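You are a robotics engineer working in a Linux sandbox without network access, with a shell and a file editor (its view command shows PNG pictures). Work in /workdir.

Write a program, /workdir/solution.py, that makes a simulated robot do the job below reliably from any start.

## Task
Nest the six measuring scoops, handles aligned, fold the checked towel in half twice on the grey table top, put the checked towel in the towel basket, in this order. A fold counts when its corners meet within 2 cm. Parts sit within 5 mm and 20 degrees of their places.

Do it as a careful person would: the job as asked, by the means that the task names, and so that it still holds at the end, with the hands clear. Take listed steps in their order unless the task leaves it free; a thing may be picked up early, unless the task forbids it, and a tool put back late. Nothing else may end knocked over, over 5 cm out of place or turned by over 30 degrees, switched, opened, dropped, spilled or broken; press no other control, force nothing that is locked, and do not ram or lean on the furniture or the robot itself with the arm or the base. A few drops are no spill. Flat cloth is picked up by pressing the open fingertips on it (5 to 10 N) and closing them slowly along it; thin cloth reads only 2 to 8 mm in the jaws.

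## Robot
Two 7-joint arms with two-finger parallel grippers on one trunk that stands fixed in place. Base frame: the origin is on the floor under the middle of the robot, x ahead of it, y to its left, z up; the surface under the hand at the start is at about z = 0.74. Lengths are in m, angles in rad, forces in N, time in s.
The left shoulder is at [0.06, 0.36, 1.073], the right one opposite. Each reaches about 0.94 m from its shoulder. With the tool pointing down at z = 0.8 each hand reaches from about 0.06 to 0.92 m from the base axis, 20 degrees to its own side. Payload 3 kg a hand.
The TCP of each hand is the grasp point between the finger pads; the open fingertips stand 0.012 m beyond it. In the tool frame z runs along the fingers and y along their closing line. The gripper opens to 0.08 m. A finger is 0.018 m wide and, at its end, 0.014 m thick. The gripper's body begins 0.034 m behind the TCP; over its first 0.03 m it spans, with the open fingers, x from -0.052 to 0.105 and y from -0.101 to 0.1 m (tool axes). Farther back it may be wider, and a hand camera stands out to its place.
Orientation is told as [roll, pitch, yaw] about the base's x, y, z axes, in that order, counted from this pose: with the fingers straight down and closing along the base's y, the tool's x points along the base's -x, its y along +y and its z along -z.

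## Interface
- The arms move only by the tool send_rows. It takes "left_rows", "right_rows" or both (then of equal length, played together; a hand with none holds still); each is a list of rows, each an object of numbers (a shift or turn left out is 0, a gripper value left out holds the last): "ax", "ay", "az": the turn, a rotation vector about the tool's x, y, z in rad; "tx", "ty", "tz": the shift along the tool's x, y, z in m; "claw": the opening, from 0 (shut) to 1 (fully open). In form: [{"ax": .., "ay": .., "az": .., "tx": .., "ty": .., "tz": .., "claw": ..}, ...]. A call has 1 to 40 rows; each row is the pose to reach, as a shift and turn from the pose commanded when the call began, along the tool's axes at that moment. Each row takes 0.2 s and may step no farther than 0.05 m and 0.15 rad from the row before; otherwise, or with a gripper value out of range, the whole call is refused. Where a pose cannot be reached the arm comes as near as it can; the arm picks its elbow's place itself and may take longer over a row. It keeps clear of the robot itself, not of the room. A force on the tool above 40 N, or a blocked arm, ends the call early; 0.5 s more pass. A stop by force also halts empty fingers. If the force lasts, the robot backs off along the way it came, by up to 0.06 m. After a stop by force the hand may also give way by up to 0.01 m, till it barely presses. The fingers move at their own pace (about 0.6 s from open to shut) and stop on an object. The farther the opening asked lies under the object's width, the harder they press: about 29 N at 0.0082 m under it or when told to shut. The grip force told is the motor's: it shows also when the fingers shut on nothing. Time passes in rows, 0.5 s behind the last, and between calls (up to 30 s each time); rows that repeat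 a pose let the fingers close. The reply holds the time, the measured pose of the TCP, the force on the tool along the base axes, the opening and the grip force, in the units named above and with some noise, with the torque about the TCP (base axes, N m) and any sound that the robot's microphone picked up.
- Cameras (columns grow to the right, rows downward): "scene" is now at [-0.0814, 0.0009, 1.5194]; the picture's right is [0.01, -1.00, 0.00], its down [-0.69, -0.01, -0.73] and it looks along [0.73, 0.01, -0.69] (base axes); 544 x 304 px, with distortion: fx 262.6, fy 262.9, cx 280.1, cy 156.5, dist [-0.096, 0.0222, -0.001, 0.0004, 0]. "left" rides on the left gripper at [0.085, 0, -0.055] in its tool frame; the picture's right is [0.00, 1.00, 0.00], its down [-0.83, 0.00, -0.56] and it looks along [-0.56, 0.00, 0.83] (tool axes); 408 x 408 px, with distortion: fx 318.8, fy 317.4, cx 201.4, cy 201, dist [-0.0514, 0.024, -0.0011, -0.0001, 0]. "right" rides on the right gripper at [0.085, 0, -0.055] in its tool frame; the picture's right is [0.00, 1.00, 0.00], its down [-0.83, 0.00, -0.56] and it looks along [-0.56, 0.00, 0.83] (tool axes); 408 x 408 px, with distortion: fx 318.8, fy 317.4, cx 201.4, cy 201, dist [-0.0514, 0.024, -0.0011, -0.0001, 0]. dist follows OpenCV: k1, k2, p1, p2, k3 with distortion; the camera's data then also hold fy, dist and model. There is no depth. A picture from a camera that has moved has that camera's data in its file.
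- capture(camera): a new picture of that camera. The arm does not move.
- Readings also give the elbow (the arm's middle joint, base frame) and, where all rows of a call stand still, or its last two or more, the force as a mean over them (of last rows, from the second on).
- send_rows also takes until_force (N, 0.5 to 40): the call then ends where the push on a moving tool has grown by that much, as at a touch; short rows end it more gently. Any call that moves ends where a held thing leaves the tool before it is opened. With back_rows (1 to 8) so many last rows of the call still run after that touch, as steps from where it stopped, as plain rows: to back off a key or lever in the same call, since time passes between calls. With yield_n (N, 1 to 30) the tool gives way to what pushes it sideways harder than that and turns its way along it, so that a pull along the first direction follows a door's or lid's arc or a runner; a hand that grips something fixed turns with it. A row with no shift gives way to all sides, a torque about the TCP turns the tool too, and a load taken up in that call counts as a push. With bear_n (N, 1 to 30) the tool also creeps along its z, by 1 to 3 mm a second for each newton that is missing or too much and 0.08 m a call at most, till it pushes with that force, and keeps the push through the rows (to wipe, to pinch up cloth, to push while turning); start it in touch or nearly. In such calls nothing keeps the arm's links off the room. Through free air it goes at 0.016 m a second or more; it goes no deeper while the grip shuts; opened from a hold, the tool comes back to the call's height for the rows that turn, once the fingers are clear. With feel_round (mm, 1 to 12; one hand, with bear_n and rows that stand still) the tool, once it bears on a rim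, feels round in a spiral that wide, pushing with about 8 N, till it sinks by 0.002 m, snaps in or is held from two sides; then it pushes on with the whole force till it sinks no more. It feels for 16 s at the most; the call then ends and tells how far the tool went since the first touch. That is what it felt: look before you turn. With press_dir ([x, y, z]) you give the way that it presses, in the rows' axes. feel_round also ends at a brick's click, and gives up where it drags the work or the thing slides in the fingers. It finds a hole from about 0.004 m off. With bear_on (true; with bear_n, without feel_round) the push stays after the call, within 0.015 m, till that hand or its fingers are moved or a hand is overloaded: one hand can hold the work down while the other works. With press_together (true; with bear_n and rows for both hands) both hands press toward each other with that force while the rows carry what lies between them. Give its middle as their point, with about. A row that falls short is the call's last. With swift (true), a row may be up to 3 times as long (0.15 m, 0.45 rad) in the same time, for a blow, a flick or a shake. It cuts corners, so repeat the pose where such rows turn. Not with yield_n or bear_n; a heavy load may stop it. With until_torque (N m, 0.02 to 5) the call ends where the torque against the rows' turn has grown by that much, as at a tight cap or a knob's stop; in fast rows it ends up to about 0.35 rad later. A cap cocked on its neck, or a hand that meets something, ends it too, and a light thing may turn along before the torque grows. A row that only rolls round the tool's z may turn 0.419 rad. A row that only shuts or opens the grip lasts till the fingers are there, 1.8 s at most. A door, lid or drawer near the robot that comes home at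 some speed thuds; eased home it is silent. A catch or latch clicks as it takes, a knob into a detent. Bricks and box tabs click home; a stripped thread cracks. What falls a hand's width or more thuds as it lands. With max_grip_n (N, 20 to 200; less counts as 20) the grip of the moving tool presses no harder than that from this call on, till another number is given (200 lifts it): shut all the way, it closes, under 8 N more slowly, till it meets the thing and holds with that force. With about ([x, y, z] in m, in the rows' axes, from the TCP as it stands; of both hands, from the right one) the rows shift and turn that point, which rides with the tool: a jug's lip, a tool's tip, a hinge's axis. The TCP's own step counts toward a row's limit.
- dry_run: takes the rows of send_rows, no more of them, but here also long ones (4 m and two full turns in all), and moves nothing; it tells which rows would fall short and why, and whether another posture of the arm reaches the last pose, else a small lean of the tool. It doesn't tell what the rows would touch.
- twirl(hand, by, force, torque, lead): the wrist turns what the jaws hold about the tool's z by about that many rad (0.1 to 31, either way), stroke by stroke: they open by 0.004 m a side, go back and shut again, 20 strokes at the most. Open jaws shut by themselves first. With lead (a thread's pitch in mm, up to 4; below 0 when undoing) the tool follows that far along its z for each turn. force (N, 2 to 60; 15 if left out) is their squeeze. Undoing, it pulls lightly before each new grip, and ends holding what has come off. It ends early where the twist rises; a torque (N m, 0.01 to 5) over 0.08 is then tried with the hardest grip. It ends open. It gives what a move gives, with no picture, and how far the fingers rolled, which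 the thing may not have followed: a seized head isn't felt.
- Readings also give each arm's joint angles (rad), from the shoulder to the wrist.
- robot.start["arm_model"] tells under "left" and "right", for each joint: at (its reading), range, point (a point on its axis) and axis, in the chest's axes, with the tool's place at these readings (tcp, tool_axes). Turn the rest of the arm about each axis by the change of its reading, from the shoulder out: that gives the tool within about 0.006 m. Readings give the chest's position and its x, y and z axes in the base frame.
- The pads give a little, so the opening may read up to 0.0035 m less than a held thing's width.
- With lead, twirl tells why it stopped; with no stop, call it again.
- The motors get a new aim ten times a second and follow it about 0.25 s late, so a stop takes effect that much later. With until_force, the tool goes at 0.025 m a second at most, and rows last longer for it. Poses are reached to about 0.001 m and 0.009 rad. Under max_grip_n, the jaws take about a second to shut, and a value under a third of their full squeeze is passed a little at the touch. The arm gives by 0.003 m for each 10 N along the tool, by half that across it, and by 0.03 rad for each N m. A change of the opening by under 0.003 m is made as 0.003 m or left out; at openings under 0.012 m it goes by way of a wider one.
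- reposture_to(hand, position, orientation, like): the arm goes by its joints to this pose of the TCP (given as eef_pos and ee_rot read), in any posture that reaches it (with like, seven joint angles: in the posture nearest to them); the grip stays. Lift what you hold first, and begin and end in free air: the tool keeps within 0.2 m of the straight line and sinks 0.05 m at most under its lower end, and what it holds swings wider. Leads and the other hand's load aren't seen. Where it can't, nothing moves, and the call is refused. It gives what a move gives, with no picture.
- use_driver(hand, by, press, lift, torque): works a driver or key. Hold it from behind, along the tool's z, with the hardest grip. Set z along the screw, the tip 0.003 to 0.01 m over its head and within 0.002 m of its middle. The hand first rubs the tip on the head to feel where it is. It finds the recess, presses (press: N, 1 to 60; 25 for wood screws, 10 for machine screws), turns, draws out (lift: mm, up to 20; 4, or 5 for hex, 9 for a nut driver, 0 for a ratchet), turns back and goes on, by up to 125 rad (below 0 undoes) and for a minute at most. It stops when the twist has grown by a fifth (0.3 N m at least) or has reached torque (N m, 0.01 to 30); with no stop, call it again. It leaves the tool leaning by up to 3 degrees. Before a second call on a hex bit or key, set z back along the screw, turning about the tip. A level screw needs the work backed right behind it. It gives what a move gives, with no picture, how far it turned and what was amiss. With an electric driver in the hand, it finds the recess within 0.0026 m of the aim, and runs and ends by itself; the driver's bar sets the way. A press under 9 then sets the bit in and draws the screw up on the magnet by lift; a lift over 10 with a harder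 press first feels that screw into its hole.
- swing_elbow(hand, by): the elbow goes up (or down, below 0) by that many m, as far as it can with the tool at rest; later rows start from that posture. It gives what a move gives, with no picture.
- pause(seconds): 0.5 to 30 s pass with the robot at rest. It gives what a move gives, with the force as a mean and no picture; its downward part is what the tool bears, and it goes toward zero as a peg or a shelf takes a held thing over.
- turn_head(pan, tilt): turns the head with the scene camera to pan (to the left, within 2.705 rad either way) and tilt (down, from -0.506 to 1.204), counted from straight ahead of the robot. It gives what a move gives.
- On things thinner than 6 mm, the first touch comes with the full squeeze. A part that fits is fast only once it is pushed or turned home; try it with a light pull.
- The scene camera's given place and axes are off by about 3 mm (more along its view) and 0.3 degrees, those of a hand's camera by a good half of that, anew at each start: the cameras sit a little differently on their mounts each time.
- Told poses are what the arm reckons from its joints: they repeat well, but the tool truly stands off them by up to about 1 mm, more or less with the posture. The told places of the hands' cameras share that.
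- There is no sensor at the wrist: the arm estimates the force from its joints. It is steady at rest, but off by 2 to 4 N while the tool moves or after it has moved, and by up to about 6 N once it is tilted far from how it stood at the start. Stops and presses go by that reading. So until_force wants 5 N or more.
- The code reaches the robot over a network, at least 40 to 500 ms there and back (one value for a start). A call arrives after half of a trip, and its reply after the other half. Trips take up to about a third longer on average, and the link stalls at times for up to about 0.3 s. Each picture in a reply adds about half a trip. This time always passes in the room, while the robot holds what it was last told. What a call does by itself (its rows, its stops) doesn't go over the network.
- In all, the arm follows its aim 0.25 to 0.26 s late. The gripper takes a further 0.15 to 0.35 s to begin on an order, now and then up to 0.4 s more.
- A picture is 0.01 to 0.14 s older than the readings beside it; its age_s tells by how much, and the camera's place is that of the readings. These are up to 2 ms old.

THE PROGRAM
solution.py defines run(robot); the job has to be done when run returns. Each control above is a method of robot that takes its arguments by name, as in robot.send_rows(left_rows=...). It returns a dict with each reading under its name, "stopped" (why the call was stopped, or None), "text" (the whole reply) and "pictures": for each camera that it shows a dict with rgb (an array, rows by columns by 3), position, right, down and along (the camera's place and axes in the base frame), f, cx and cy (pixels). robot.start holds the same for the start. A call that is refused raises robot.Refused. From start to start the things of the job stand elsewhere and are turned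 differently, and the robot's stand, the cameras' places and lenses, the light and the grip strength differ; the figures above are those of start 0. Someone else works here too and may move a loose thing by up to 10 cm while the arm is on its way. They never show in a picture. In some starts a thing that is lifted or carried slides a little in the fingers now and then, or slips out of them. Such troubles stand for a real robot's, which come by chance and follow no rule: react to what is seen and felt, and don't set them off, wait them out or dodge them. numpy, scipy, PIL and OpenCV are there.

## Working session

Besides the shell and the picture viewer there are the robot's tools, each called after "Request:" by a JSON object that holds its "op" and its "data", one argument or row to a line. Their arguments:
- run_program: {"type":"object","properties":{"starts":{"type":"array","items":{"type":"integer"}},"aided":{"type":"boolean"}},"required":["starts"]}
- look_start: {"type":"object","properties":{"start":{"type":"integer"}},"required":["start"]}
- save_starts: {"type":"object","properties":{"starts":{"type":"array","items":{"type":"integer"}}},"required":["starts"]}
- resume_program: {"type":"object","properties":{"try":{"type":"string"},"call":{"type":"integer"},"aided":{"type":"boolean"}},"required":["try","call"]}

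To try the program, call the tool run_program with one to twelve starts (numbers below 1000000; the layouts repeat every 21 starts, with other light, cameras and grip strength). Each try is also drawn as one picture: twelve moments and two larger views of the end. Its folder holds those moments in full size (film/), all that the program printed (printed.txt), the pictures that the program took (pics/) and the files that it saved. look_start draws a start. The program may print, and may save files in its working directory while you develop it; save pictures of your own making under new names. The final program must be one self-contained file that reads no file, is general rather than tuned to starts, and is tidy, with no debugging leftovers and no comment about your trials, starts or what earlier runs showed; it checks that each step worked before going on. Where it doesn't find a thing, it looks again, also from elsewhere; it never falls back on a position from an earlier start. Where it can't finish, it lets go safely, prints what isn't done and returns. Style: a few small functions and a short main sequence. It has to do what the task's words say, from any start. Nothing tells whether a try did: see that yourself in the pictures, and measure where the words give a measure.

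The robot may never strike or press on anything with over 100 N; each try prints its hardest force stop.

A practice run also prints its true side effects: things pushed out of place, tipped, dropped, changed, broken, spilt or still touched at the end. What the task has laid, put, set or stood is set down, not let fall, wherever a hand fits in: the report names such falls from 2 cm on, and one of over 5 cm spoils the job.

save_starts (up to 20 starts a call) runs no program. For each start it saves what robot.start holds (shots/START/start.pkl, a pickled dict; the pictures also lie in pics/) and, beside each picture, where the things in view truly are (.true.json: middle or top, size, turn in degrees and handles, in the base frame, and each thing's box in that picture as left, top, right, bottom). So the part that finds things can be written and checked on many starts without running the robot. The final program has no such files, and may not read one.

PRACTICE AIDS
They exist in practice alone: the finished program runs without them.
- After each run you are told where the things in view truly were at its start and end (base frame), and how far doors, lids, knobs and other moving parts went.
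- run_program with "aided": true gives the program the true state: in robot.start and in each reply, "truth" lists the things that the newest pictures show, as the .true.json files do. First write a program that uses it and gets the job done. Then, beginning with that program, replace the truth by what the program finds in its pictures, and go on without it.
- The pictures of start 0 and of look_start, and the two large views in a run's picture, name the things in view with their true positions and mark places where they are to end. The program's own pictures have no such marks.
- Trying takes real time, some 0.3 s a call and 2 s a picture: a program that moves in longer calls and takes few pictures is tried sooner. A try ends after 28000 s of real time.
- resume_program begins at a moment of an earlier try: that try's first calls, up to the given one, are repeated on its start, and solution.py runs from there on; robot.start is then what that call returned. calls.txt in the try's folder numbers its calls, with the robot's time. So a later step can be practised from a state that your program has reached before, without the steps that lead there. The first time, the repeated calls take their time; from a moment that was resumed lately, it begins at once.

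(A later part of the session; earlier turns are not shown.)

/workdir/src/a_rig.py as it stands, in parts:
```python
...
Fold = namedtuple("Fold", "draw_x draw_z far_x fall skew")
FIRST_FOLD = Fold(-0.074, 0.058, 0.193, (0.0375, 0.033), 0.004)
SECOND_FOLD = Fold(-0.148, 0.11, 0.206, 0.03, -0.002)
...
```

```bash
cd /workdir && cat dev/tl.py; cat dev/mk.sh; cat dev/x11.py; cat dev/wrap.py; ls runs | tail -15; for r in 048 049; do echo == $r; python3 dev/tl.py $r; done
```

```text
"""tl.py run : towel errors by stage from the logs (corners relative to c2)"""
import sys,re,glob,numpy as np
for d in sorted(glob.glob('/workdir/runs/%s_start*'%sys.argv[1]),key=lambda s:int(s.split('start')[1])):
    out=[];stage=None;last=None;w=[]
    try: L=open(d+'/log.txt').read().splitlines()
    except: continue
    def sp(c): return int(round(np.linalg.norm(c[:,None]-c[None],axis=-1).max()))
    for l in L:
        if l.startswith('PRINT'): out.append(l[6:90])
        if l.startswith('DONE'): 
            n=l.split()[1]
            if n in('fold_first','fold_second','lay_in_basket'): stage=n
            if n=='grip_flap': w.append(l.split(' w ')[1])
        m=re.search(r'towel_in .* true (\[\[.*\]\])',l)
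        if m:
            c=np.array(eval(m.group(1))); last=c
            if stage=='fold_first': out.append('F1 %s %s'%((c[0]-c[3])[:2].tolist(),(c[1]-c[2])[:2].tolist()))
            if stage=='fold_second': out.append('F2 %d %s'%(sp(c),(c-c[2])[[0,1,3],:2].tolist()))
            if stage=='lay_in_basket': out.append('END %d %s'%(sp(c),(c-c[2])[[0,1,3]].tolist()))
            stage=None
    print(d.split('start')[1],' | '.join(out).replace(', ',','))
#!/bin/bash
# mk.sh [extra files]: builds the development solution.py
cd /workdir; cat src/a_rig.py src/b_see.py src/c_act.py "$@" dev/wrap.py > solution.py; python3 -m py_compile solution.py && python3 -m pyflakes solution.py 2>/dev/null

def nest_scoops(rig):
    rig.move({"right": [pose((0.0, -0.3), 0.3, np.pi)]})
    rig.move({"left": [pose((0.07, 0.3), 0.32, 0.0, left=0.15)]})
    rig.look("left")
show_nested_ = None


# ======== development wrapper ========
import builtins, pickle, inspect, traceback
np.set_printoptions(precision=4, suppress=True, linewidth=200)
def log(*a):
    with open('log.txt','a') as f: builtins.print(*a,file=f)
def print(*a): log('PRINT',*a); builtins.print(*a)
def mm(c): return np.round(np.array(c)*1000).astype(int).tolist()
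class Spy:
    def __init__(s,robot):
        s.r=robot; s.start=robot.start; s.Refused=robot.Refused; s.n=0; s.k=0; s.truth={}; s.note(robot.start); s.t=0
    def note(s,r):
        for t in r.get('truth',[]) or []:
            if 'centre' in t: s.truth[t['name'].split()[0]]=t
    def where(s):
        return '>'.join(f.function for f in inspect.stack(0)[::-1] if f.function not in ('run','_run','where','call','move','command','play','stay','rise','look','w','persist','succeeds','put_towel_away','find','__init__','<listcomp>','<dictcomp>') and f.filename==__file__)
    def __getattr__(s,name):
        def call(**kw):
            r=getattr(s.r,name)(**kw); s.k+=1; wh=s.where()
            if name=='capture':
                s.n+=1; s.note(r); r2=dict(r); r2['origin']=RIG[0].origin.copy(); r2['grey']=dict(RIG[0].grey); r2['where']=wh
                with open('v%02d_%s_%s.pkl'%(s.n,kw['camera'][0],wh.split('>')[-1]),'wb') as f: pickle.dump(r2,f)
            else:
                s.t=r['clock']
                with open('arm.txt','a') as f: builtins.print(s.k,'%.1f'%r['clock'],wh,*[np.round(r[h+k],3 if k in('_eef_pos',) else 4 if 'width' in k else 2).tolist() for h in HANDS for k in ('_eef_pos','_ee_rot','_grip_width','_force','_elbow')],file=f)
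                if r.get('stopped'): log('  STOP',s.k,wh,r['stopped'][:90])
                odd=[l for l in r['text'].splitlines() if any(w in l for w in ('reach','other arm','thud','sound'))]
                if odd and name!='swing_elbow': log('  NOTE',s.k,wh,' | '.join(odd)[:260])
            return r
        return call
RIG=[]
def traced(name,show):
    f=globals()[name]
    def w(*a,**k):
        out=f(*a,**k)
        try: show(out,*a,**k)
        except Exception: log(traceback.format_exc())
        return out
    w.__name__=name; globals()[name]=w
def T(name): return RIG[0].robot.truth.get(name)
def tcorn():
    t=T('checked'); return None if t is None or 'own_corners' not in t else np.array(t['own_corners'])-RIG[0].origin*[0,0,1]-[0.5125,0,0]
def show_fit(out,view,pile,guess,*a,**k):
    scoop=pile[0]; t=T(scoop.name); at,q=out; caller=[f.function for f in inspect.stack(0)[2:] if f.function[0]!='<' and f.function not in('find_pile','w')][0]; e=''
    if t:
        a=np.radians(t['yaw']); tr=np.r_[np.array(t['centre'][:2])-RIG[0].origin[:2]-(scoop.handle_end-scoop.radius)/2*heading(a),t['foot_top_z'][1]-0.74,a]
        e='err %s %.0f tilt %s'%(mm((at-tr)[:3]),np.degrees(wrapped(at[3]-tr[3])),t['tilt'])
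    log('    fit',RIG[0].robot.n,caller,scoop.name,mm(at[:3]),'%.0f q%.2f'%(np.degrees(at[3]),q),e)
def show_flat(out,rig,outline_in,*a):
    c=tcorn(); e=''
    if c is not None and outline_in is towel_in: e='true %s top %s'%(mm(c),T('checked')['top_z'])
    log('  flat',rig.robot.n,'t=%.0f'%rig.robot.t,outline_in.__name__,mm(out),mm(distance(out,np.roll(out,1,0))),e)
def show_corner(out,rig,hand,near,*a):
    c=tcorn(); log('  corner',rig.robot.n,hand,out if out is None else mm(out),'expected',mm(near),'' if c is None else mm(c))
def show_step(name):
    return lambda out,rig,*a,**k: log('DONE',name,'call',rig.robot.k,'t=%.0f'%rig.robot.t,out if out is not None else '', 'w',rig.width('left'),rig.width('right'))
def struth(rig,s):
    t=T(s.name); a=np.radians(t['yaw']); return np.r_[np.array(t['centre'][:2])-rig.origin[:2]-(s.handle_end-s.radius)/2*heading(a),t['foot_top_z'][1]-0.74,a]
def show_nested(out,rig,level,*a):
    if T('teal'): log('  NESTED',out,level,[(*mm((struth(rig,s)-struth(rig,SCOOPS[0]))[:3]),int(T(s.name)['yaw']-T('teal')['yaw'])) for s in SCOOPS[1:level+1] if T(s.name)])
    else: log('  NESTED',out,level)
def show_fallen(out,views,s,near):
    c,R=out; t=T(s.name); e=''
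    if t: e='err %s true tilt %s yaw %s'%(mm(c+R[:,0]*(s.handle_end-s.radius)/2-(np.array(t['centre'])-RIG[0].origin)),t['tilt'],t['yaw'])
    log('  FALLEN',RIG[0].robot.n,s.name,mm(c),'tilt %.0f yaw %.0f dir %.0f'%(np.degrees(np.arccos(R[2,2])),np.degrees(azimuth(R[:,0])),np.degrees(azimuth(R[:,2]))),e,'call',RIG[0].robot.k)
traced('fallen_pose',show_fallen)
traced('is_nested',show_nested)
traced('turn_handle',lambda o,rig,at,al: log('PRINT : turned handle from %.0f'%np.degrees(wrapped(at[3]-al))))
traced('nest_scoops',lambda o,*a: show_nested('fan',RIG[0],5))
traced('scoop_fit',show_fit); traced('find_flat',show_flat); traced('see_corner',show_corner)
traced('calibrate',lambda o,rig,*a: log('calib',rig.camera_error['left']*1000))
traced('find_table',lambda o,rig: log('edge',rig.origin[0]))
for _n in ('nest_scoops','fold_first','fold_second','lay_in_basket','grip_flap','towel_lane'):
    if _n in globals(): traced(_n,show_step(_n))
traced('check_cloth',lambda o,rig,hands: log('  widths',[rig.width(h) for h in hands]))
_init=Rig.__init__
def _i(s,robot): _init(s,robot); RIG[:]=[s]
Rig.__init__=_i
_run=run
def run(robot):
    _run(Spy(robot))
048_start7
049_start15
049_start78
050_start23
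050_start24
050_start25
050_start29
050_start32
050_start37
050_start40
050_start41
050_start47
050_start49
050_start52
050_start78
== 048
0 
1 
6 
7 
10 
13 
17 
18 Trying to nest the yellow scoop: the fingers met something.
== 049
15 F1 [4,4] [-6,9] | F2 7 [[4,0],[-2,4],[0,4]] | END 11 [[-6,1,-4],[3,-4,-1],[-3,3,-5]]
78 Trying to nest the red scoop: it is not in the jaws. | F1 [4,4] [-8,7] | F2 9 [[-1,-6],[-3,3],[-5,-3]] | END 11 [[0,6,-3],[3,-3,-1],[1,7,-4]]
```

```bash
cd /workdir && rm -rf /tmp/src_050 && cp -r src /tmp/src_050 && sed -i 's/^FIRST_FOLD = Fold(-0.074, 0.058, 0.193, (0.0375, 0.033), 0.004)/FIRST_FOLD = Fold(-0.074, 0.058, 0.193, (0.0375, 0.033), 0.0)/' src/a_rig.py && grep -n "FIRST_FOLD =" src/a_rig.py && dev/mk.sh dev/x11.py; tail -3 solution.py
```

```text
47:FIRST_FOLD = Fold(-0.074, 0.058, 0.193, (0.0375, 0.033), 0.0)
_run=run
def run(robot):
    _run(Spy(robot))
```

Request:
{"op": "run_program", "data": {
  "starts": [23,24,25,29,32,37,40,41,47,49,52,78],
  "aided": true
}}

```text
start 23: the program ran to its end; ended at 255 s after 102 calls; force stops 0; side effects: none; picture: runs/051_start23/film.png
truly, at the start (base frame, m): orange measuring scoop middle [0.735, 0.231, 0.769], turned 90.0 degrees; yellow measuring scoop middle [0.835, 0.226, 0.769], turned 90.0 degrees; purple measuring scoop middle [0.785, 0.308, 0.769], turned -90.0 degrees; red measuring scoop middle [0.677, 0.312, 0.769], turned -90.0 degrees; blue measuring scoop middle [0.589, 0.323, 0.768], turned -90.0 degrees; checked towel middle [0.782, -0.121, 0.741], its own corners [[0.616, 0.095, 0.741], [0.626, -0.328, 0.741], [0.942, -0.331, 0.741], [0.932, 0.092, 0.742]], 100% lying open; grey table top top [0.78, -0.11, 0.74], turned -90.0 degrees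; towel basket top [0.723, -0.49, 0.744], turned -90.0 degrees; teal measuring scoop middle [0.625, 0.235, 0.769], turned 90.0 degrees; door lever middle [0.389, 0.572, 1.021], turned to -0.0 degrees (shut 0.0, open 40.0); draining tray middle [0.723, 0.265, 0.747], turned -90.0 degrees
truly, at the end (base frame, m): orange measuring scoop middle [0.735, 0.231, 0.769], turned 90.0 degrees; yellow measuring scoop middle [0.835, 0.226, 0.769], turned 90.0 degrees; purple measuring scoop middle [0.785, 0.308, 0.769], turned -90.0 degrees; red measuring scoop middle [0.677, 0.312, 0.769], turned -90.0 degrees; blue measuring scoop middle [0.589, 0.323, 0.768], turned -90.0 degrees; checked towel middle [0.729, -0.482, 0.749], its own corners [[0.625, -0.411, 0.747], [0.628, -0.422, 0.748], [0.627, -0.417, 0.75], [0.626, -0.414, 0.745]], 27% lying open; grey table top top [0.78, -0.11, 0.74], turned -90.0 degrees; towel basket top [0.723, -0.49, 0.744], turned -90.0 degrees; teal measuring scoop middle [0.625, 0.235, 0.769], turned 90.0 degrees; draining tray middle [0.723, 0.265, 0.747], turned -90.0 degrees; door lever middle [0.389, 0.572, 1.021], turned to -0.0 degrees (shut 0.0, open 40.0); towel basket middle [0.723, -0.49, 0.76], turned -90.0 degrees
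truly, parts that move: door lever turns from 0 (shut) to 40 (open) degrees: -0 at the start, -0 to -0 on the way, -0 at the end

start 24: the program ran to its end; ended at 248 s after 100 calls; force stops 0; side effects: none; picture: runs/051_start24/film.png
truly, at the start (base frame, m): orange measuring scoop middle [0.735, 0.281, 0.769], turned 90.0 degrees; yellow measuring scoop middle [0.835, 0.276, 0.769], turned 90.0 degrees; purple measuring scoop middle [0.785, 0.358, 0.769], turned -90.0 degrees; red measuring scoop middle [0.677, 0.362, 0.769], turned -90.0 degrees; blue measuring scoop middle [0.589, 0.373, 0.768], turned -90.0 degrees; checked towel middle [0.726, -0.04, 0.741], its own corners [[0.548, 0.167, 0.741], [0.581, -0.255, 0.741], [0.897, -0.241, 0.741], [0.864, 0.181, 0.742]], 100% lying open; grey table top top [0.78, -0.06, 0.74], turned -90.0 degrees; towel basket top [0.723, -0.44, 0.744], turned -90.0 degrees; door lever middle [0.389, 0.622, 1.021], turned to -0.0 degrees (shut 0.0, open 40.0); teal measuring scoop middle [0.625, 0.285, 0.769], turned 90.0 degrees; towel basket middle [0.723, -0.44, 0.76], turned -90.0 degrees; draining tray middle [0.723, 0.315, 0.747], turned -90.0 degrees
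truly, at the end (base frame, m): orange measuring scoop middle [0.735, 0.281, 0.769], turned 90.0 degrees; yellow measuring scoop middle [0.835, 0.276, 0.769], turned 90.0 degrees; purple measuring scoop middle [0.785, 0.358, 0.769], turned -90.0 degrees; red measuring scoop middle [0.677, 0.362, 0.769], turned -90.0 degrees; blue measuring scoop middle [0.589, 0.373, 0.768], turned -90.0 degrees; checked towel middle [0.723, -0.44, 0.749], its own corners [[0.625, -0.362, 0.747], [0.627, -0.371, 0.748], [0.628, -0.362, 0.75], [0.626, -0.366, 0.745]], 26% lying open; grey table top top [0.78, -0.06, 0.74], turned -90.0 degrees; towel basket top [0.723, -0.44, 0.744], turned -90.0 degrees; teal measuring scoop middle [0.625, 0.285, 0.769], turned 90.0 degrees; draining tray middle [0.723, 0.315, 0.747], turned -90.0 degrees; door lever middle [0.389, 0.622, 1.021], turned to -0.0 degrees (shut 0.0, open 40.0); towel basket middle [0.723, -0.44, 0.76], turned -90.0 degrees
truly, parts that move: door lever turns from 0 (shut) to 40 (open) degrees: -0 at the start, -0 to -0 on the way, -0 at the end

start 25: the program ran to its end; ended at 237 s after 102 calls; force stops 0; side effects: none; picture: runs/051_start25/film.png
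truly, at the start (base frame, m): orange measuring scoop middle [0.735, 0.231, 0.769], turned 90.0 degrees; yellow measuring scoop middle [0.835, 0.226, 0.769], turned 90.0 degrees; purple measuring scoop middle [0.785, 0.308, 0.769], turned -90.0 degrees; red measuring scoop middle [0.677, 0.312, 0.769], turned -90.0 degrees; blue measuring scoop middle [0.589, 0.323, 0.768], turned -90.0 degrees; checked towel middle [0.704, -0.132, 0.741], its own corners [[0.529, 0.077, 0.741], [0.556, -0.345, 0.741], [0.872, -0.335, 0.741], [0.845, 0.087, 0.742]], 100% lying open; grey table top top [0.78, -0.11, 0.74], turned -90.0 degrees; towel basket top [0.723, -0.49, 0.744], turned -90.0 degrees; door lever middle [0.389, 0.572, 1.021], turned to -0.0 degrees (shut 0.0, open 40.0); teal measuring scoop middle [0.625, 0.235, 0.769], turned 90.0 degrees; draining tray middle [0.723, 0.265, 0.747], turned -90.0 degrees; door middle [0.1, 0.572, 0.999], turned to 0.0 degrees (shut 0.0, open 100.0)
truly, at the end (base frame, m): orange measuring scoop middle [0.735, 0.231, 0.769], turned 90.0 degrees; yellow measuring scoop middle [0.835, 0.226, 0.769], turned 90.0 degrees; purple measuring scoop middle [0.785, 0.308, 0.769], turned -90.0 degrees; red measuring scoop middle [0.677, 0.312, 0.769], turned -90.0 degrees; blue measuring scoop middle [0.589, 0.323, 0.768], turned -90.0 degrees; checked towel middle [0.725, -0.491, 0.749], its own corners [[0.63, -0.41, 0.747], [0.629, -0.418, 0.748], [0.629, -0.413, 0.75], [0.632, -0.415, 0.745]], 27% lying open; grey table top top [0.78, -0.11, 0.74], turned -90.0 degrees; towel basket top [0.723, -0.49, 0.744], turned -90.0 degrees; teal measuring scoop middle [0.625, 0.235, 0.769], turned 90.0 degrees; draining tray middle [0.723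, 0.265, 0.747], turned -90.0 degrees; door lever middle [0.389, 0.572, 1.021], turned to -0.0 degrees (shut 0.0, open 40.0); towel basket middle [0.723, -0.49, 0.76], turned -90.0 degrees
truly, parts that move: door lever turns from 0 (shut) to 40 (open) degrees: -0 at the start, -0 to -0 on the way, -0 at the end; door turns from 0 (shut) to 100 (open) degrees: 0 at the start, 0 to 0 on the way, 0 at the end

start 29: the program ran to its end; ended at 235 s after 102 calls; force stops 0; side effects: none; picture: runs/051_start29/film.png
truly, at the start (base frame, m): orange measuring scoop middle [0.735, 0.381, 0.769], turned 90.0 degrees; yellow measuring scoop middle [0.835, 0.377, 0.769], turned 90.0 degrees; purple measuring scoop middle [0.785, 0.458, 0.769], turned -90.0 degrees; red measuring scoop middle [0.677, 0.462, 0.769], turned -90.0 degrees; blue measuring scoop middle [0.589, 0.473, 0.768], turned -90.0 degrees; checked towel middle [0.767, 0.025, 0.741], its own corners [[0.6, 0.241, 0.741], [0.611, -0.182, 0.741], [0.927, -0.184, 0.741], [0.916, 0.239, 0.742]], 100% lying open; grey table top top [0.78, 0.04, 0.74], turned -90.0 degrees; towel basket top [0.723, -0.34, 0.744], turned -90.0 degrees; door lever middle [0.389, 0.722, 1.021], turned to -0.0 degrees (shut 0.0, open 40.0); teal measuring scoop middle [0.625, 0.386, 0.769], turned 90.0 degrees
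truly, at the end (base frame, m): orange measuring scoop middle [0.735, 0.381, 0.769], turned 90.0 degrees; yellow measuring scoop middle [0.835, 0.377, 0.769], turned 90.0 degrees; purple measuring scoop middle [0.785, 0.458, 0.769], turned -90.0 degrees; red measuring scoop middle [0.677, 0.462, 0.769], turned -90.0 degrees; blue measuring scoop middle [0.589, 0.473, 0.768], turned -90.0 degrees; checked towel middle [0.729, -0.334, 0.749], its own corners [[0.623, -0.268, 0.746], [0.63, -0.267, 0.748], [0.624, -0.264, 0.75], [0.629, -0.266, 0.745]], 26% lying open; grey table top top [0.78, 0.04, 0.74], turned -90.0 degrees; towel basket top [0.723, -0.34, 0.744], turned -90.0 degrees; teal measuring scoop middle [0.625, 0.386, 0.769], turned 90.0 degrees; draining tray middle [0.723, 0.415, 0.747], turned -90.0 degrees; door lever middle [0.389, 0.722, 1.021], turned to -0.0 degrees (shut 0.0, open 40.0); towel basket middle [0.723, -0.34, 0.76], turned -90.0 degrees
truly, parts that move: door lever turns from 0 (shut) to 40 (open) degrees: -0 at the start, -0 to -0 on the way, -0 at the end

start 32: the program ran to its end; ended at 231 s after 100 calls; force stops 0; side effects: none; picture: runs/051_start32/film.png
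truly, at the start (base frame, m): orange measuring scoop middle [0.735, 0.231, 0.769], turned 90.0 degrees; yellow measuring scoop middle [0.835, 0.226, 0.769], turned 90.0 degrees; purple measuring scoop middle [0.785, 0.308, 0.769], turned -90.0 degrees; red measuring scoop middle [0.677, 0.312, 0.769], turned -90.0 degrees; blue measuring scoop middle [0.589, 0.323, 0.768], turned -90.0 degrees; checked towel middle [0.709, -0.113, 0.741], its own corners [[0.544, 0.104, 0.741], [0.551, -0.319, 0.741], [0.868, -0.324, 0.741], [0.86, 0.099, 0.742]], 100% lying open; grey table top top [0.78, -0.11, 0.74], turned -90.0 degrees; towel basket top [0.723, -0.49, 0.744], turned -90.0 degrees; teal measuring scoop middle [0.625, 0.235, 0.769], turned 90.0 degrees; draining tray middle [0.723, 0.265, 0.747], turned -90.0 degrees; door lever middle [0.389, 0.572, 1.021], turned to -0.0 degrees (shut 0.0, open 40.0)
truly, at the end (base frame, m): orange measuring scoop middle [0.735, 0.231, 0.769], turned 90.0 degrees; yellow measuring scoop middle [0.835, 0.226, 0.769], turned 90.0 degrees; purple measuring scoop middle [0.785, 0.308, 0.769], turned -90.0 degrees; red measuring scoop middle [0.677, 0.312, 0.769], turned -90.0 degrees; blue measuring scoop middle [0.589, 0.323, 0.768], turned -90.0 degrees; checked towel middle [0.729, -0.482, 0.749], its own corners [[0.621, -0.414, 0.746], [0.633, -0.415, 0.749], [0.626, -0.414, 0.75], [0.63, -0.411, 0.745]], 26% lying open; grey table top top [0.78, -0.11, 0.74], turned -90.0 degrees; towel basket top [0.723, -0.49, 0.744], turned -90.0 degrees; teal measuring scoop middle [0.625, 0.235, 0.769], turned 90.0 degrees; draining tray middle [0.723, 0.265, 0.747], turned -90.0 degrees; door lever middle [0.389, 0.572, 1.021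], turned to -0.0 degrees (shut 0.0, open 40.0); towel basket middle [0.723, -0.49, 0.76], turned -90.0 degrees
truly, parts that move: door lever turns from 0 (shut) to 40 (open) degrees: -0 at the start, -0 to -0 on the way, -0 at the end

start 37: the program ran to its end; ended at 241 s after 100 calls; force stops 0; side effects: none; picture: runs/051_start37/film.png
truly, at the start (base frame, m): orange measuring scoop middle [0.735, 0.281, 0.769], turned 90.0 degrees; yellow measuring scoop middle [0.835, 0.276, 0.769], turned 90.0 degrees; purple measuring scoop middle [0.785, 0.358, 0.769], turned -90.0 degrees; red measuring scoop middle [0.677, 0.362, 0.769], turned -90.0 degrees; blue measuring scoop middle [0.589, 0.373, 0.768], turned -90.0 degrees; checked towel middle [0.732, -0.063, 0.741], its own corners [[0.587, 0.168, 0.741], [0.557, -0.254, 0.741], [0.871, -0.287, 0.741], [0.902, 0.135, 0.742]], 100% lying open; grey table top top [0.78, -0.06, 0.74], turned -90.0 degrees; towel basket top [0.723, -0.44, 0.744], turned -90.0 degrees; door lever middle [0.389, 0.622, 1.021], turned to -0.0 degrees (shut 0.0, open 40.0); teal measuring scoop middle [0.625, 0.285, 0.769], turned 90.0 degrees; draining tray middle [0.723, 0.315, 0.747], turned -90.0 degrees
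truly, at the end (base frame, m): orange measuring scoop middle [0.735, 0.281, 0.769], turned 90.0 degrees; yellow measuring scoop middle [0.835, 0.276, 0.769], turned 90.0 degrees; purple measuring scoop middle [0.785, 0.358, 0.769], turned -90.0 degrees; red measuring scoop middle [0.677, 0.362, 0.769], turned -90.0 degrees; blue measuring scoop middle [0.589, 0.373, 0.768], turned -90.0 degrees; checked towel middle [0.729, -0.435, 0.749], its own corners [[0.623, -0.369, 0.746], [0.63, -0.368, 0.748], [0.625, -0.364, 0.749], [0.63, -0.366, 0.745]], 26% lying open; grey table top top [0.78, -0.06, 0.74], turned -90.0 degrees; towel basket top [0.723, -0.44, 0.744], turned -90.0 degrees; teal measuring scoop middle [0.625, 0.285, 0.769], turned 90.0 degrees; draining tray middle [0.723, 0.315, 0.747], turned -90.0 degrees; door lever middle [0.389, 0.622, 1.021], turned to -0.0 degrees (shut 0.0, open 40.0); towel basket middle [0.723, -0.44, 0.76], turned -90.0 degrees
truly, parts that move: door lever turns from 0 (shut) to 40 (open) degrees: -0 at the start, -0 to -0 on the way, -0 at the end

start 40: the program ran to its end; ended at 239 s after 100 calls; force stops 0; side effects: none; picture: runs/051_start40/film.png
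truly, at the start (base frame, m): orange measuring scoop middle [0.735, 0.281, 0.769], turned 90.0 degrees; yellow measuring scoop middle [0.835, 0.276, 0.769], turned 90.0 degrees; purple measuring scoop middle [0.785, 0.358, 0.769], turned -90.0 degrees; red measuring scoop middle [0.677, 0.362, 0.769], turned -90.0 degrees; blue measuring scoop middle [0.589, 0.373, 0.768], turned -90.0 degrees; checked towel middle [0.765, -0.077, 0.741], its own corners [[0.599, 0.139, 0.741], [0.609, -0.284, 0.741], [0.925, -0.287, 0.741], [0.915, 0.136, 0.742]], 100% lying open; grey table top top [0.78, -0.06, 0.74], turned -90.0 degrees; towel basket top [0.723, -0.44, 0.744], turned -90.0 degrees; door lever middle [0.389, 0.622, 1.021], turned to -0.0 degrees (shut 0.0, open 40.0); teal measuring scoop middle [0.625, 0.285, 0.769], turned 90.0 degrees; draining tray middle [0.723, 0.315, 0.747], turned -90.0 degrees
truly, at the end (base frame, m): orange measuring scoop middle [0.735, 0.281, 0.769], turned 90.0 degrees; yellow measuring scoop middle [0.835, 0.276, 0.769], turned 90.0 degrees; purple measuring scoop middle [0.785, 0.358, 0.769], turned -90.0 degrees; red measuring scoop middle [0.677, 0.362, 0.769], turned -90.0 degrees; blue measuring scoop middle [0.589, 0.373, 0.768], turned -90.0 degrees; checked towel middle [0.725, -0.435, 0.748], its own corners [[0.622, -0.363, 0.746], [0.627, -0.373, 0.748], [0.625, -0.366, 0.75], [0.623, -0.361, 0.745]], 27% lying open; grey table top top [0.78, -0.06, 0.74], turned -90.0 degrees; towel basket top [0.723, -0.44, 0.744], turned -90.0 degrees; teal measuring scoop middle [0.625, 0.285, 0.769], turned 90.0 degrees; draining tray middle [0.723, 0.315, 0.747], turned -90.0 degrees; door lever middle [0.389, 0.622, 1.021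], turned to -0.0 degrees (shut 0.0, open 40.0); towel basket middle [0.723, -0.44, 0.76], turned -90.0 degrees
truly, parts that move: door lever turns from 0 (shut) to 40 (open) degrees: -0 at the start, -0 to -0 on the way, -0 at the end

start 41: the program ran to its end; ended at 251 s after 102 calls; force stops 0; side effects: none; picture: runs/051_start41/film.png
truly, at the start (base frame, m): orange measuring scoop middle [0.735, 0.381, 0.769], turned 90.0 degrees; yellow measuring scoop middle [0.835, 0.377, 0.769], turned 90.0 degrees; purple measuring scoop middle [0.785, 0.458, 0.769], turned -90.0 degrees; red measuring scoop middle [0.677, 0.462, 0.769], turned -90.0 degrees; blue measuring scoop middle [0.589, 0.473, 0.768], turned -90.0 degrees; checked towel middle [0.748, 0.018, 0.741], its own corners [[0.574, 0.228, 0.741], [0.6, -0.195, 0.741], [0.916, -0.186, 0.741], [0.89, 0.237, 0.742]], 100% lying open; grey table top top [0.78, 0.04, 0.74], turned -90.0 degrees; towel basket top [0.723, -0.34, 0.744], turned -90.0 degrees; teal measuring scoop middle [0.625, 0.386, 0.769], turned 90.0 degrees; door lever middle [0.389, 0.722, 1.021], turned to -0.0 degrees (shut 0.0, open 40.0); draining tray middle [0.723, 0.415, 0.747], turned -90.0 degrees
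truly, at the end (base frame, m): orange measuring scoop middle [0.735, 0.381, 0.769], turned 90.0 degrees; yellow measuring scoop middle [0.835, 0.377, 0.769], turned 90.0 degrees; purple measuring scoop middle [0.785, 0.458, 0.769], turned -90.0 degrees; red measuring scoop middle [0.677, 0.462, 0.769], turned -90.0 degrees; blue measuring scoop middle [0.589, 0.473, 0.768], turned -90.0 degrees; checked towel middle [0.732, -0.334, 0.749], its own corners [[0.63, -0.266, 0.746], [0.629, -0.269, 0.748], [0.625, -0.263, 0.749], [0.636, -0.265, 0.745]], 27% lying open; grey table top top [0.78, 0.04, 0.74], turned -90.0 degrees; towel basket top [0.723, -0.34, 0.744], turned -90.0 degrees; teal measuring scoop middle [0.625, 0.386, 0.769], turned 90.0 degrees; draining tray middle [0.723, 0.415, 0.747], turned -90.0 degrees; door lever middle [0.389, 0.722, 1.021], turned to -0.0 degrees (shut 0.0, open 40.0); towel basket middle [0.723, -0.34, 0.76], turned -90.0 degrees
truly, parts that move: door lever turns from 0 (shut) to 40 (open) degrees: -0 at the start, -0 to -0 on the way, -0 at the end

start 47: the program ran to its end; ended at 233 s after 100 calls; force stops 0; side effects: none; picture: runs/051_start47/film.png
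truly, at the start (base frame, m): orange measuring scoop middle [0.735, 0.281, 0.769], turned 90.0 degrees; yellow measuring scoop middle [0.835, 0.276, 0.769], turned 90.0 degrees; purple measuring scoop middle [0.785, 0.358, 0.769], turned -90.0 degrees; red measuring scoop middle [0.677, 0.362, 0.769], turned -90.0 degrees; blue measuring scoop middle [0.589, 0.373, 0.768], turned -90.0 degrees; checked towel middle [0.777, -0.064, 0.741], its own corners [[0.618, 0.157, 0.741], [0.614, -0.266, 0.741], [0.93, -0.279, 0.741], [0.933, 0.145, 0.742]], 100% lying open; grey table top top [0.78, -0.06, 0.74], turned -90.0 degrees; towel basket top [0.723, -0.44, 0.744], turned -90.0 degrees; teal measuring scoop middle [0.625, 0.285, 0.769], turned 90.0 degrees; draining tray middle [0.723, 0.315, 0.747], turned -90.0 degrees; door lever middle [0.389, 0.622, 1.021], turned to -0.0 degrees (shut 0.0, open 40.0)
truly, at the end (base frame, m): orange measuring scoop middle [0.735, 0.281, 0.769], turned 90.0 degrees; yellow measuring scoop middle [0.835, 0.276, 0.769], turned 90.0 degrees; purple measuring scoop middle [0.785, 0.358, 0.769], turned -90.0 degrees; red measuring scoop middle [0.677, 0.362, 0.769], turned -90.0 degrees; blue measuring scoop middle [0.589, 0.373, 0.768], turned -90.0 degrees; checked towel middle [0.726, -0.435, 0.749], its own corners [[0.622, -0.358, 0.746], [0.628, -0.366, 0.748], [0.628, -0.363, 0.75], [0.623, -0.369, 0.745]], 25% lying open; grey table top top [0.78, -0.06, 0.74], turned -90.0 degrees; towel basket top [0.723, -0.44, 0.744], turned -90.0 degrees; teal measuring scoop middle [0.625, 0.285, 0.769], turned 90.0 degrees; draining tray middle [0.723, 0.315, 0.747], turned -90.0 degrees; door lever middle [0.389, 0.622, 1.021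], turned to -0.0 degrees (shut 0.0, open 40.0); towel basket middle [0.723, -0.44, 0.76], turned -90.0 degrees
truly, parts that move: door lever turns from 0 (shut) to 40 (open) degrees: -0 at the start, -0 to -0 on the way, -0 at the end

start 49: the program ran to its end; ended at 236 s after 102 calls; force stops 0; side effects: none; picture: runs/051_start49/film.png
truly, at the start (base frame, m): orange measuring scoop middle [0.735, 0.381, 0.769], turned 90.0 degrees; yellow measuring scoop middle [0.835, 0.376, 0.769], turned 90.0 degrees; purple measuring scoop middle [0.785, 0.458, 0.769], turned -90.0 degrees; red measuring scoop middle [0.677, 0.462, 0.769], turned -90.0 degrees; blue measuring scoop middle [0.589, 0.473, 0.768], turned -90.0 degrees; checked towel middle [0.706, 0.058, 0.741], its own corners [[0.524, 0.261, 0.741], [0.566, -0.16, 0.741], [0.881, -0.139, 0.741], [0.84, 0.282, 0.742]], 100% lying open; grey table top top [0.781, 0.04, 0.74], turned -90.0 degrees; towel basket top [0.723, -0.34, 0.744], turned -90.0 degrees; door lever middle [0.389, 0.722, 1.021], turned to -0.0 degrees (shut 0.0, open 40.0); teal measuring scoop middle [0.625, 0.385, 0.769], turned 90.0 degrees; draining tray middle [0.723, 0.415, 0.747], turned -90.0 degrees
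truly, at the end (base frame, m): orange measuring scoop middle [0.735, 0.381, 0.769], turned 90.0 degrees; yellow measuring scoop middle [0.835, 0.376, 0.769], turned 90.0 degrees; purple measuring scoop middle [0.785, 0.458, 0.769], turned -90.0 degrees; red measuring scoop middle [0.677, 0.462, 0.769], turned -90.0 degrees; blue measuring scoop middle [0.589, 0.473, 0.768], turned -90.0 degrees; checked towel middle [0.731, -0.333, 0.749], its own corners [[0.625, -0.267, 0.746], [0.631, -0.266, 0.748], [0.626, -0.263, 0.749], [0.635, -0.265, 0.745]], 27% lying open; grey table top top [0.781, 0.04, 0.74], turned -90.0 degrees; towel basket top [0.723, -0.34, 0.744], turned -90.0 degrees; teal measuring scoop middle [0.625, 0.385, 0.769], turned 90.0 degrees; draining tray middle [0.723, 0.415, 0.747], turned -90.0 degrees; door lever middle [0.389, 0.722, 1.021], turned to -0.0 degrees (shut 0.0, open 40.0); towel basket middle [0.723, -0.34, 0.76], turned -90.0 degrees
truly, parts that move: door lever turns from 0 (shut) to 40 (open) degrees: -0 at the start, -0 to -0 on the way, -0 at the end

start 52: the program ran to its end; ended at 229 s after 102 calls; force stops 0; side effects: none; picture: runs/051_start52/film.png
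truly, at the start (base frame, m): orange measuring scoop middle [0.735, 0.231, 0.769], turned 90.0 degrees; yellow measuring scoop middle [0.835, 0.227, 0.769], turned 90.0 degrees; purple measuring scoop middle [0.785, 0.308, 0.769], turned -90.0 degrees; red measuring scoop middle [0.677, 0.312, 0.769], turned -90.0 degrees; blue measuring scoop middle [0.589, 0.323, 0.768], turned -90.0 degrees; checked towel middle [0.696, -0.115, 0.741], its own corners [[0.52, 0.094, 0.741], [0.549, -0.329, 0.741], [0.865, -0.317, 0.741], [0.836, 0.105, 0.742]], 100% lying open; grey table top top [0.78, -0.11, 0.74], turned -90.0 degrees; towel basket top [0.723, -0.49, 0.744], turned -90.0 degrees; teal measuring scoop middle [0.625, 0.236, 0.769], turned 90.0 degrees; draining tray middle [0.723, 0.265, 0.747], turned -90.0 degrees; door lever middle [0.389, 0.572, 1.021], turned to -0.0 degrees (shut 0.0, open 40.0)
truly, at the end (base frame, m): orange measuring scoop middle [0.735, 0.231, 0.769], turned 90.0 degrees; yellow measuring scoop middle [0.835, 0.227, 0.769], turned 90.0 degrees; purple measuring scoop middle [0.785, 0.308, 0.769], turned -90.0 degrees; red measuring scoop middle [0.677, 0.312, 0.769], turned -90.0 degrees; blue measuring scoop middle [0.589, 0.323, 0.768], turned -90.0 degrees; checked towel middle [0.728, -0.486, 0.75], its own corners [[0.626, -0.416, 0.747], [0.627, -0.423, 0.748], [0.627, -0.416, 0.75], [0.627, -0.413, 0.745]], 27% lying open; grey table top top [0.78, -0.11, 0.74], turned -90.0 degrees; towel basket top [0.723, -0.49, 0.744], turned -90.0 degrees; teal measuring scoop middle [0.625, 0.236, 0.769], turned 90.0 degrees; draining tray middle [0.723, 0.265, 0.747], turned -90.0 degrees; door lever middle [0.389, 0.572, 1.021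], turned to -0.0 degrees (shut 0.0, open 40.0); towel basket middle [0.723, -0.49, 0.76], turned -90.0 degrees
truly, parts that move: door lever turns from 0 (shut) to 40 (open) degrees: -0 at the start, -0 to -0 on the way, -0 at the end

start 78: the program ran to its end; ended at 247 s after 100 calls; force stops 0; side effects: none; picture: runs/051_start78/film.png
truly, at the start (base frame, m): orange measuring scoop middle [0.735, 0.281, 0.769], turned 90.0 degrees; yellow measuring scoop middle [0.835, 0.276, 0.769], turned 90.0 degrees; purple measuring scoop middle [0.785, 0.358, 0.769], turned -90.0 degrees; red measuring scoop middle [0.677, 0.362, 0.769], turned -90.0 degrees; blue measuring scoop middle [0.589, 0.373, 0.768], turned -90.0 degrees; checked towel middle [0.733, -0.043, 0.741], its own corners [[0.551, 0.16, 0.741], [0.592, -0.261, 0.741], [0.908, -0.241, 0.741], [0.867, 0.181, 0.742]], 100% lying open; grey table top top [0.78, -0.06, 0.74], turned -90.0 degrees; towel basket top [0.723, -0.44, 0.744], turned -90.0 degrees; teal measuring scoop middle [0.625, 0.285, 0.769], turned 90.0 degrees; door lever middle [0.389, 0.622, 1.021], turned to -0.0 degrees (shut 0.0, open 40.0); towel basket middle [0.723, -0.44, 0.76], turned -90.0 degrees; draining tray middle [0.723, 0.315, 0.747], turned -90.0 degrees
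truly, at the end (base frame, m): orange measuring scoop middle [0.735, 0.281, 0.769], turned 90.0 degrees; yellow measuring scoop middle [0.835, 0.276, 0.769], turned 90.0 degrees; purple measuring scoop middle [0.785, 0.358, 0.769], turned -90.0 degrees; red measuring scoop middle [0.677, 0.362, 0.769], turned -90.0 degrees; blue measuring scoop middle [0.589, 0.373, 0.768], turned -90.0 degrees; checked towel middle [0.726, -0.44, 0.749], its own corners [[0.626, -0.36, 0.748], [0.629, -0.372, 0.749], [0.629, -0.367, 0.75], [0.625, -0.37, 0.745]], 26% lying open; grey table top top [0.78, -0.06, 0.74], turned -90.0 degrees; towel basket top [0.723, -0.44, 0.744], turned -90.0 degrees; teal measuring scoop middle [0.625, 0.285, 0.769], turned 90.0 degrees; draining tray middle [0.723, 0.315, 0.747], turned -90.0 degrees; door lever middle [0.389, 0.622, 1.021], turned to -0.0 degrees (shut 0.0, open 40.0); towel basket middle [0.723, -0.44, 0.76], turned -90.0 degrees
truly, parts that move: door lever turns from 0 (shut) to 40 (open) degrees: -0 at the start, -0 to -0 on the way, -0 at the end
```

```bash
cd /workdir && python3 dev/tl.py 051
```

```text
23 F1 [8,1] [-8,4] | F2 9 [[-5,-4],[-3,5],[-5,5]] | END 11 [[-2,6,-3],[1,-5,-2],[-1,3,-5]]
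24 F1 [6,2] [-11,6] | F2 10 [[0,0],[0,8],[-2,8]] | END 9 [[-3,0,-3],[-1,-9,-2],[-2,-4,-5]]
25 F1 [6,2] [-6,7] | F2 12 [[-7,1],[-1,6],[-9,7]] | END 8 [[1,3,-3],[0,-5,-2],[3,-2,-5]]
29 F1 [-2,7] [-4,13] | F2 13 [[-3,6],[-7,4],[-11,5]] | END 7 [[-1,-4,-4],[6,-3,-2],[5,-2,-5]]
32 F1 [0,8] [-3,12] | F2 12 [[-2,3],[-7,2],[-11,2]] | END 12 [[-5,0,-4],[7,-1,-1],[4,3,-5]]
37 F1 [-4,6] [-5,13] | F2 12 [[-2,7],[-8,5],[-10,5]] | END 8 [[-2,-5,-3],[5,-4,-1],[5,-2,-4]]
40 F1 [2,3] [-10,5] | F2 12 [[0,-4],[-2,8],[-2,-1]] | END 13 [[-3,3,-4],[2,-7,-2],[-2,5,-5]]
41 F1 [-2,6] [-7,10] | F2 14 [[-8,4],[-4,5],[-14,2]] | END 12 [[5,-3,-3],[4,-6,-1],[11,-2,-4]]
47 F1 [12,2] [-6,5] | F2 12 [[2,-3],[0,5],[2,9]] | END 11 [[-6,5,-4],[0,-3,-2],[-5,-6,-5]]
49 F1 [-2,8] [-4,12] | F2 14 [[-3,4],[-7,2],[-14,1]] | END 10 [[-1,-4,-3],[5,-3,-1],[9,-2,-4]]
52 F1 [0,4] [-14,6] | F2 10 [[-4,2],[-4,8],[-8,2]] | END 10 [[-1,0,-3],[0,-7,-2],[0,3,-5]]
78 F1 [12,-1] [-8,3] | F2 13 [[-4,-8],[-2,4],[-2,5]] | END 12 [[-3,7,-2],[0,-5,-1],[-4,-3,-5]]
```

```bash
cd /workdir && cat src/a_rig.py src/b_see.py src/c_act.py > solution.py && python3 -m py_compile solution.py && python3 dev/mock.py | tail -5; python3 dev/unused.py solution.py; wc solution.py; grep -n "open(\|truth\|pickle" solution.py; cp solution.py /tmp/solution_052.py; rm -rf /tmp/src_052; cp -r src /tmp/src_052
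```

```text
ok 212 calls 447.69999999999993 s
unused method __init__
unused method __init__
unused method __init__
unused run
long fallen_pose 27
long fold_over 26
unused local is_folded_once rig
unused local is_folded_twice rig
long lay_in_basket 29
undefined set()
  948  4995 41293 solution.py
```

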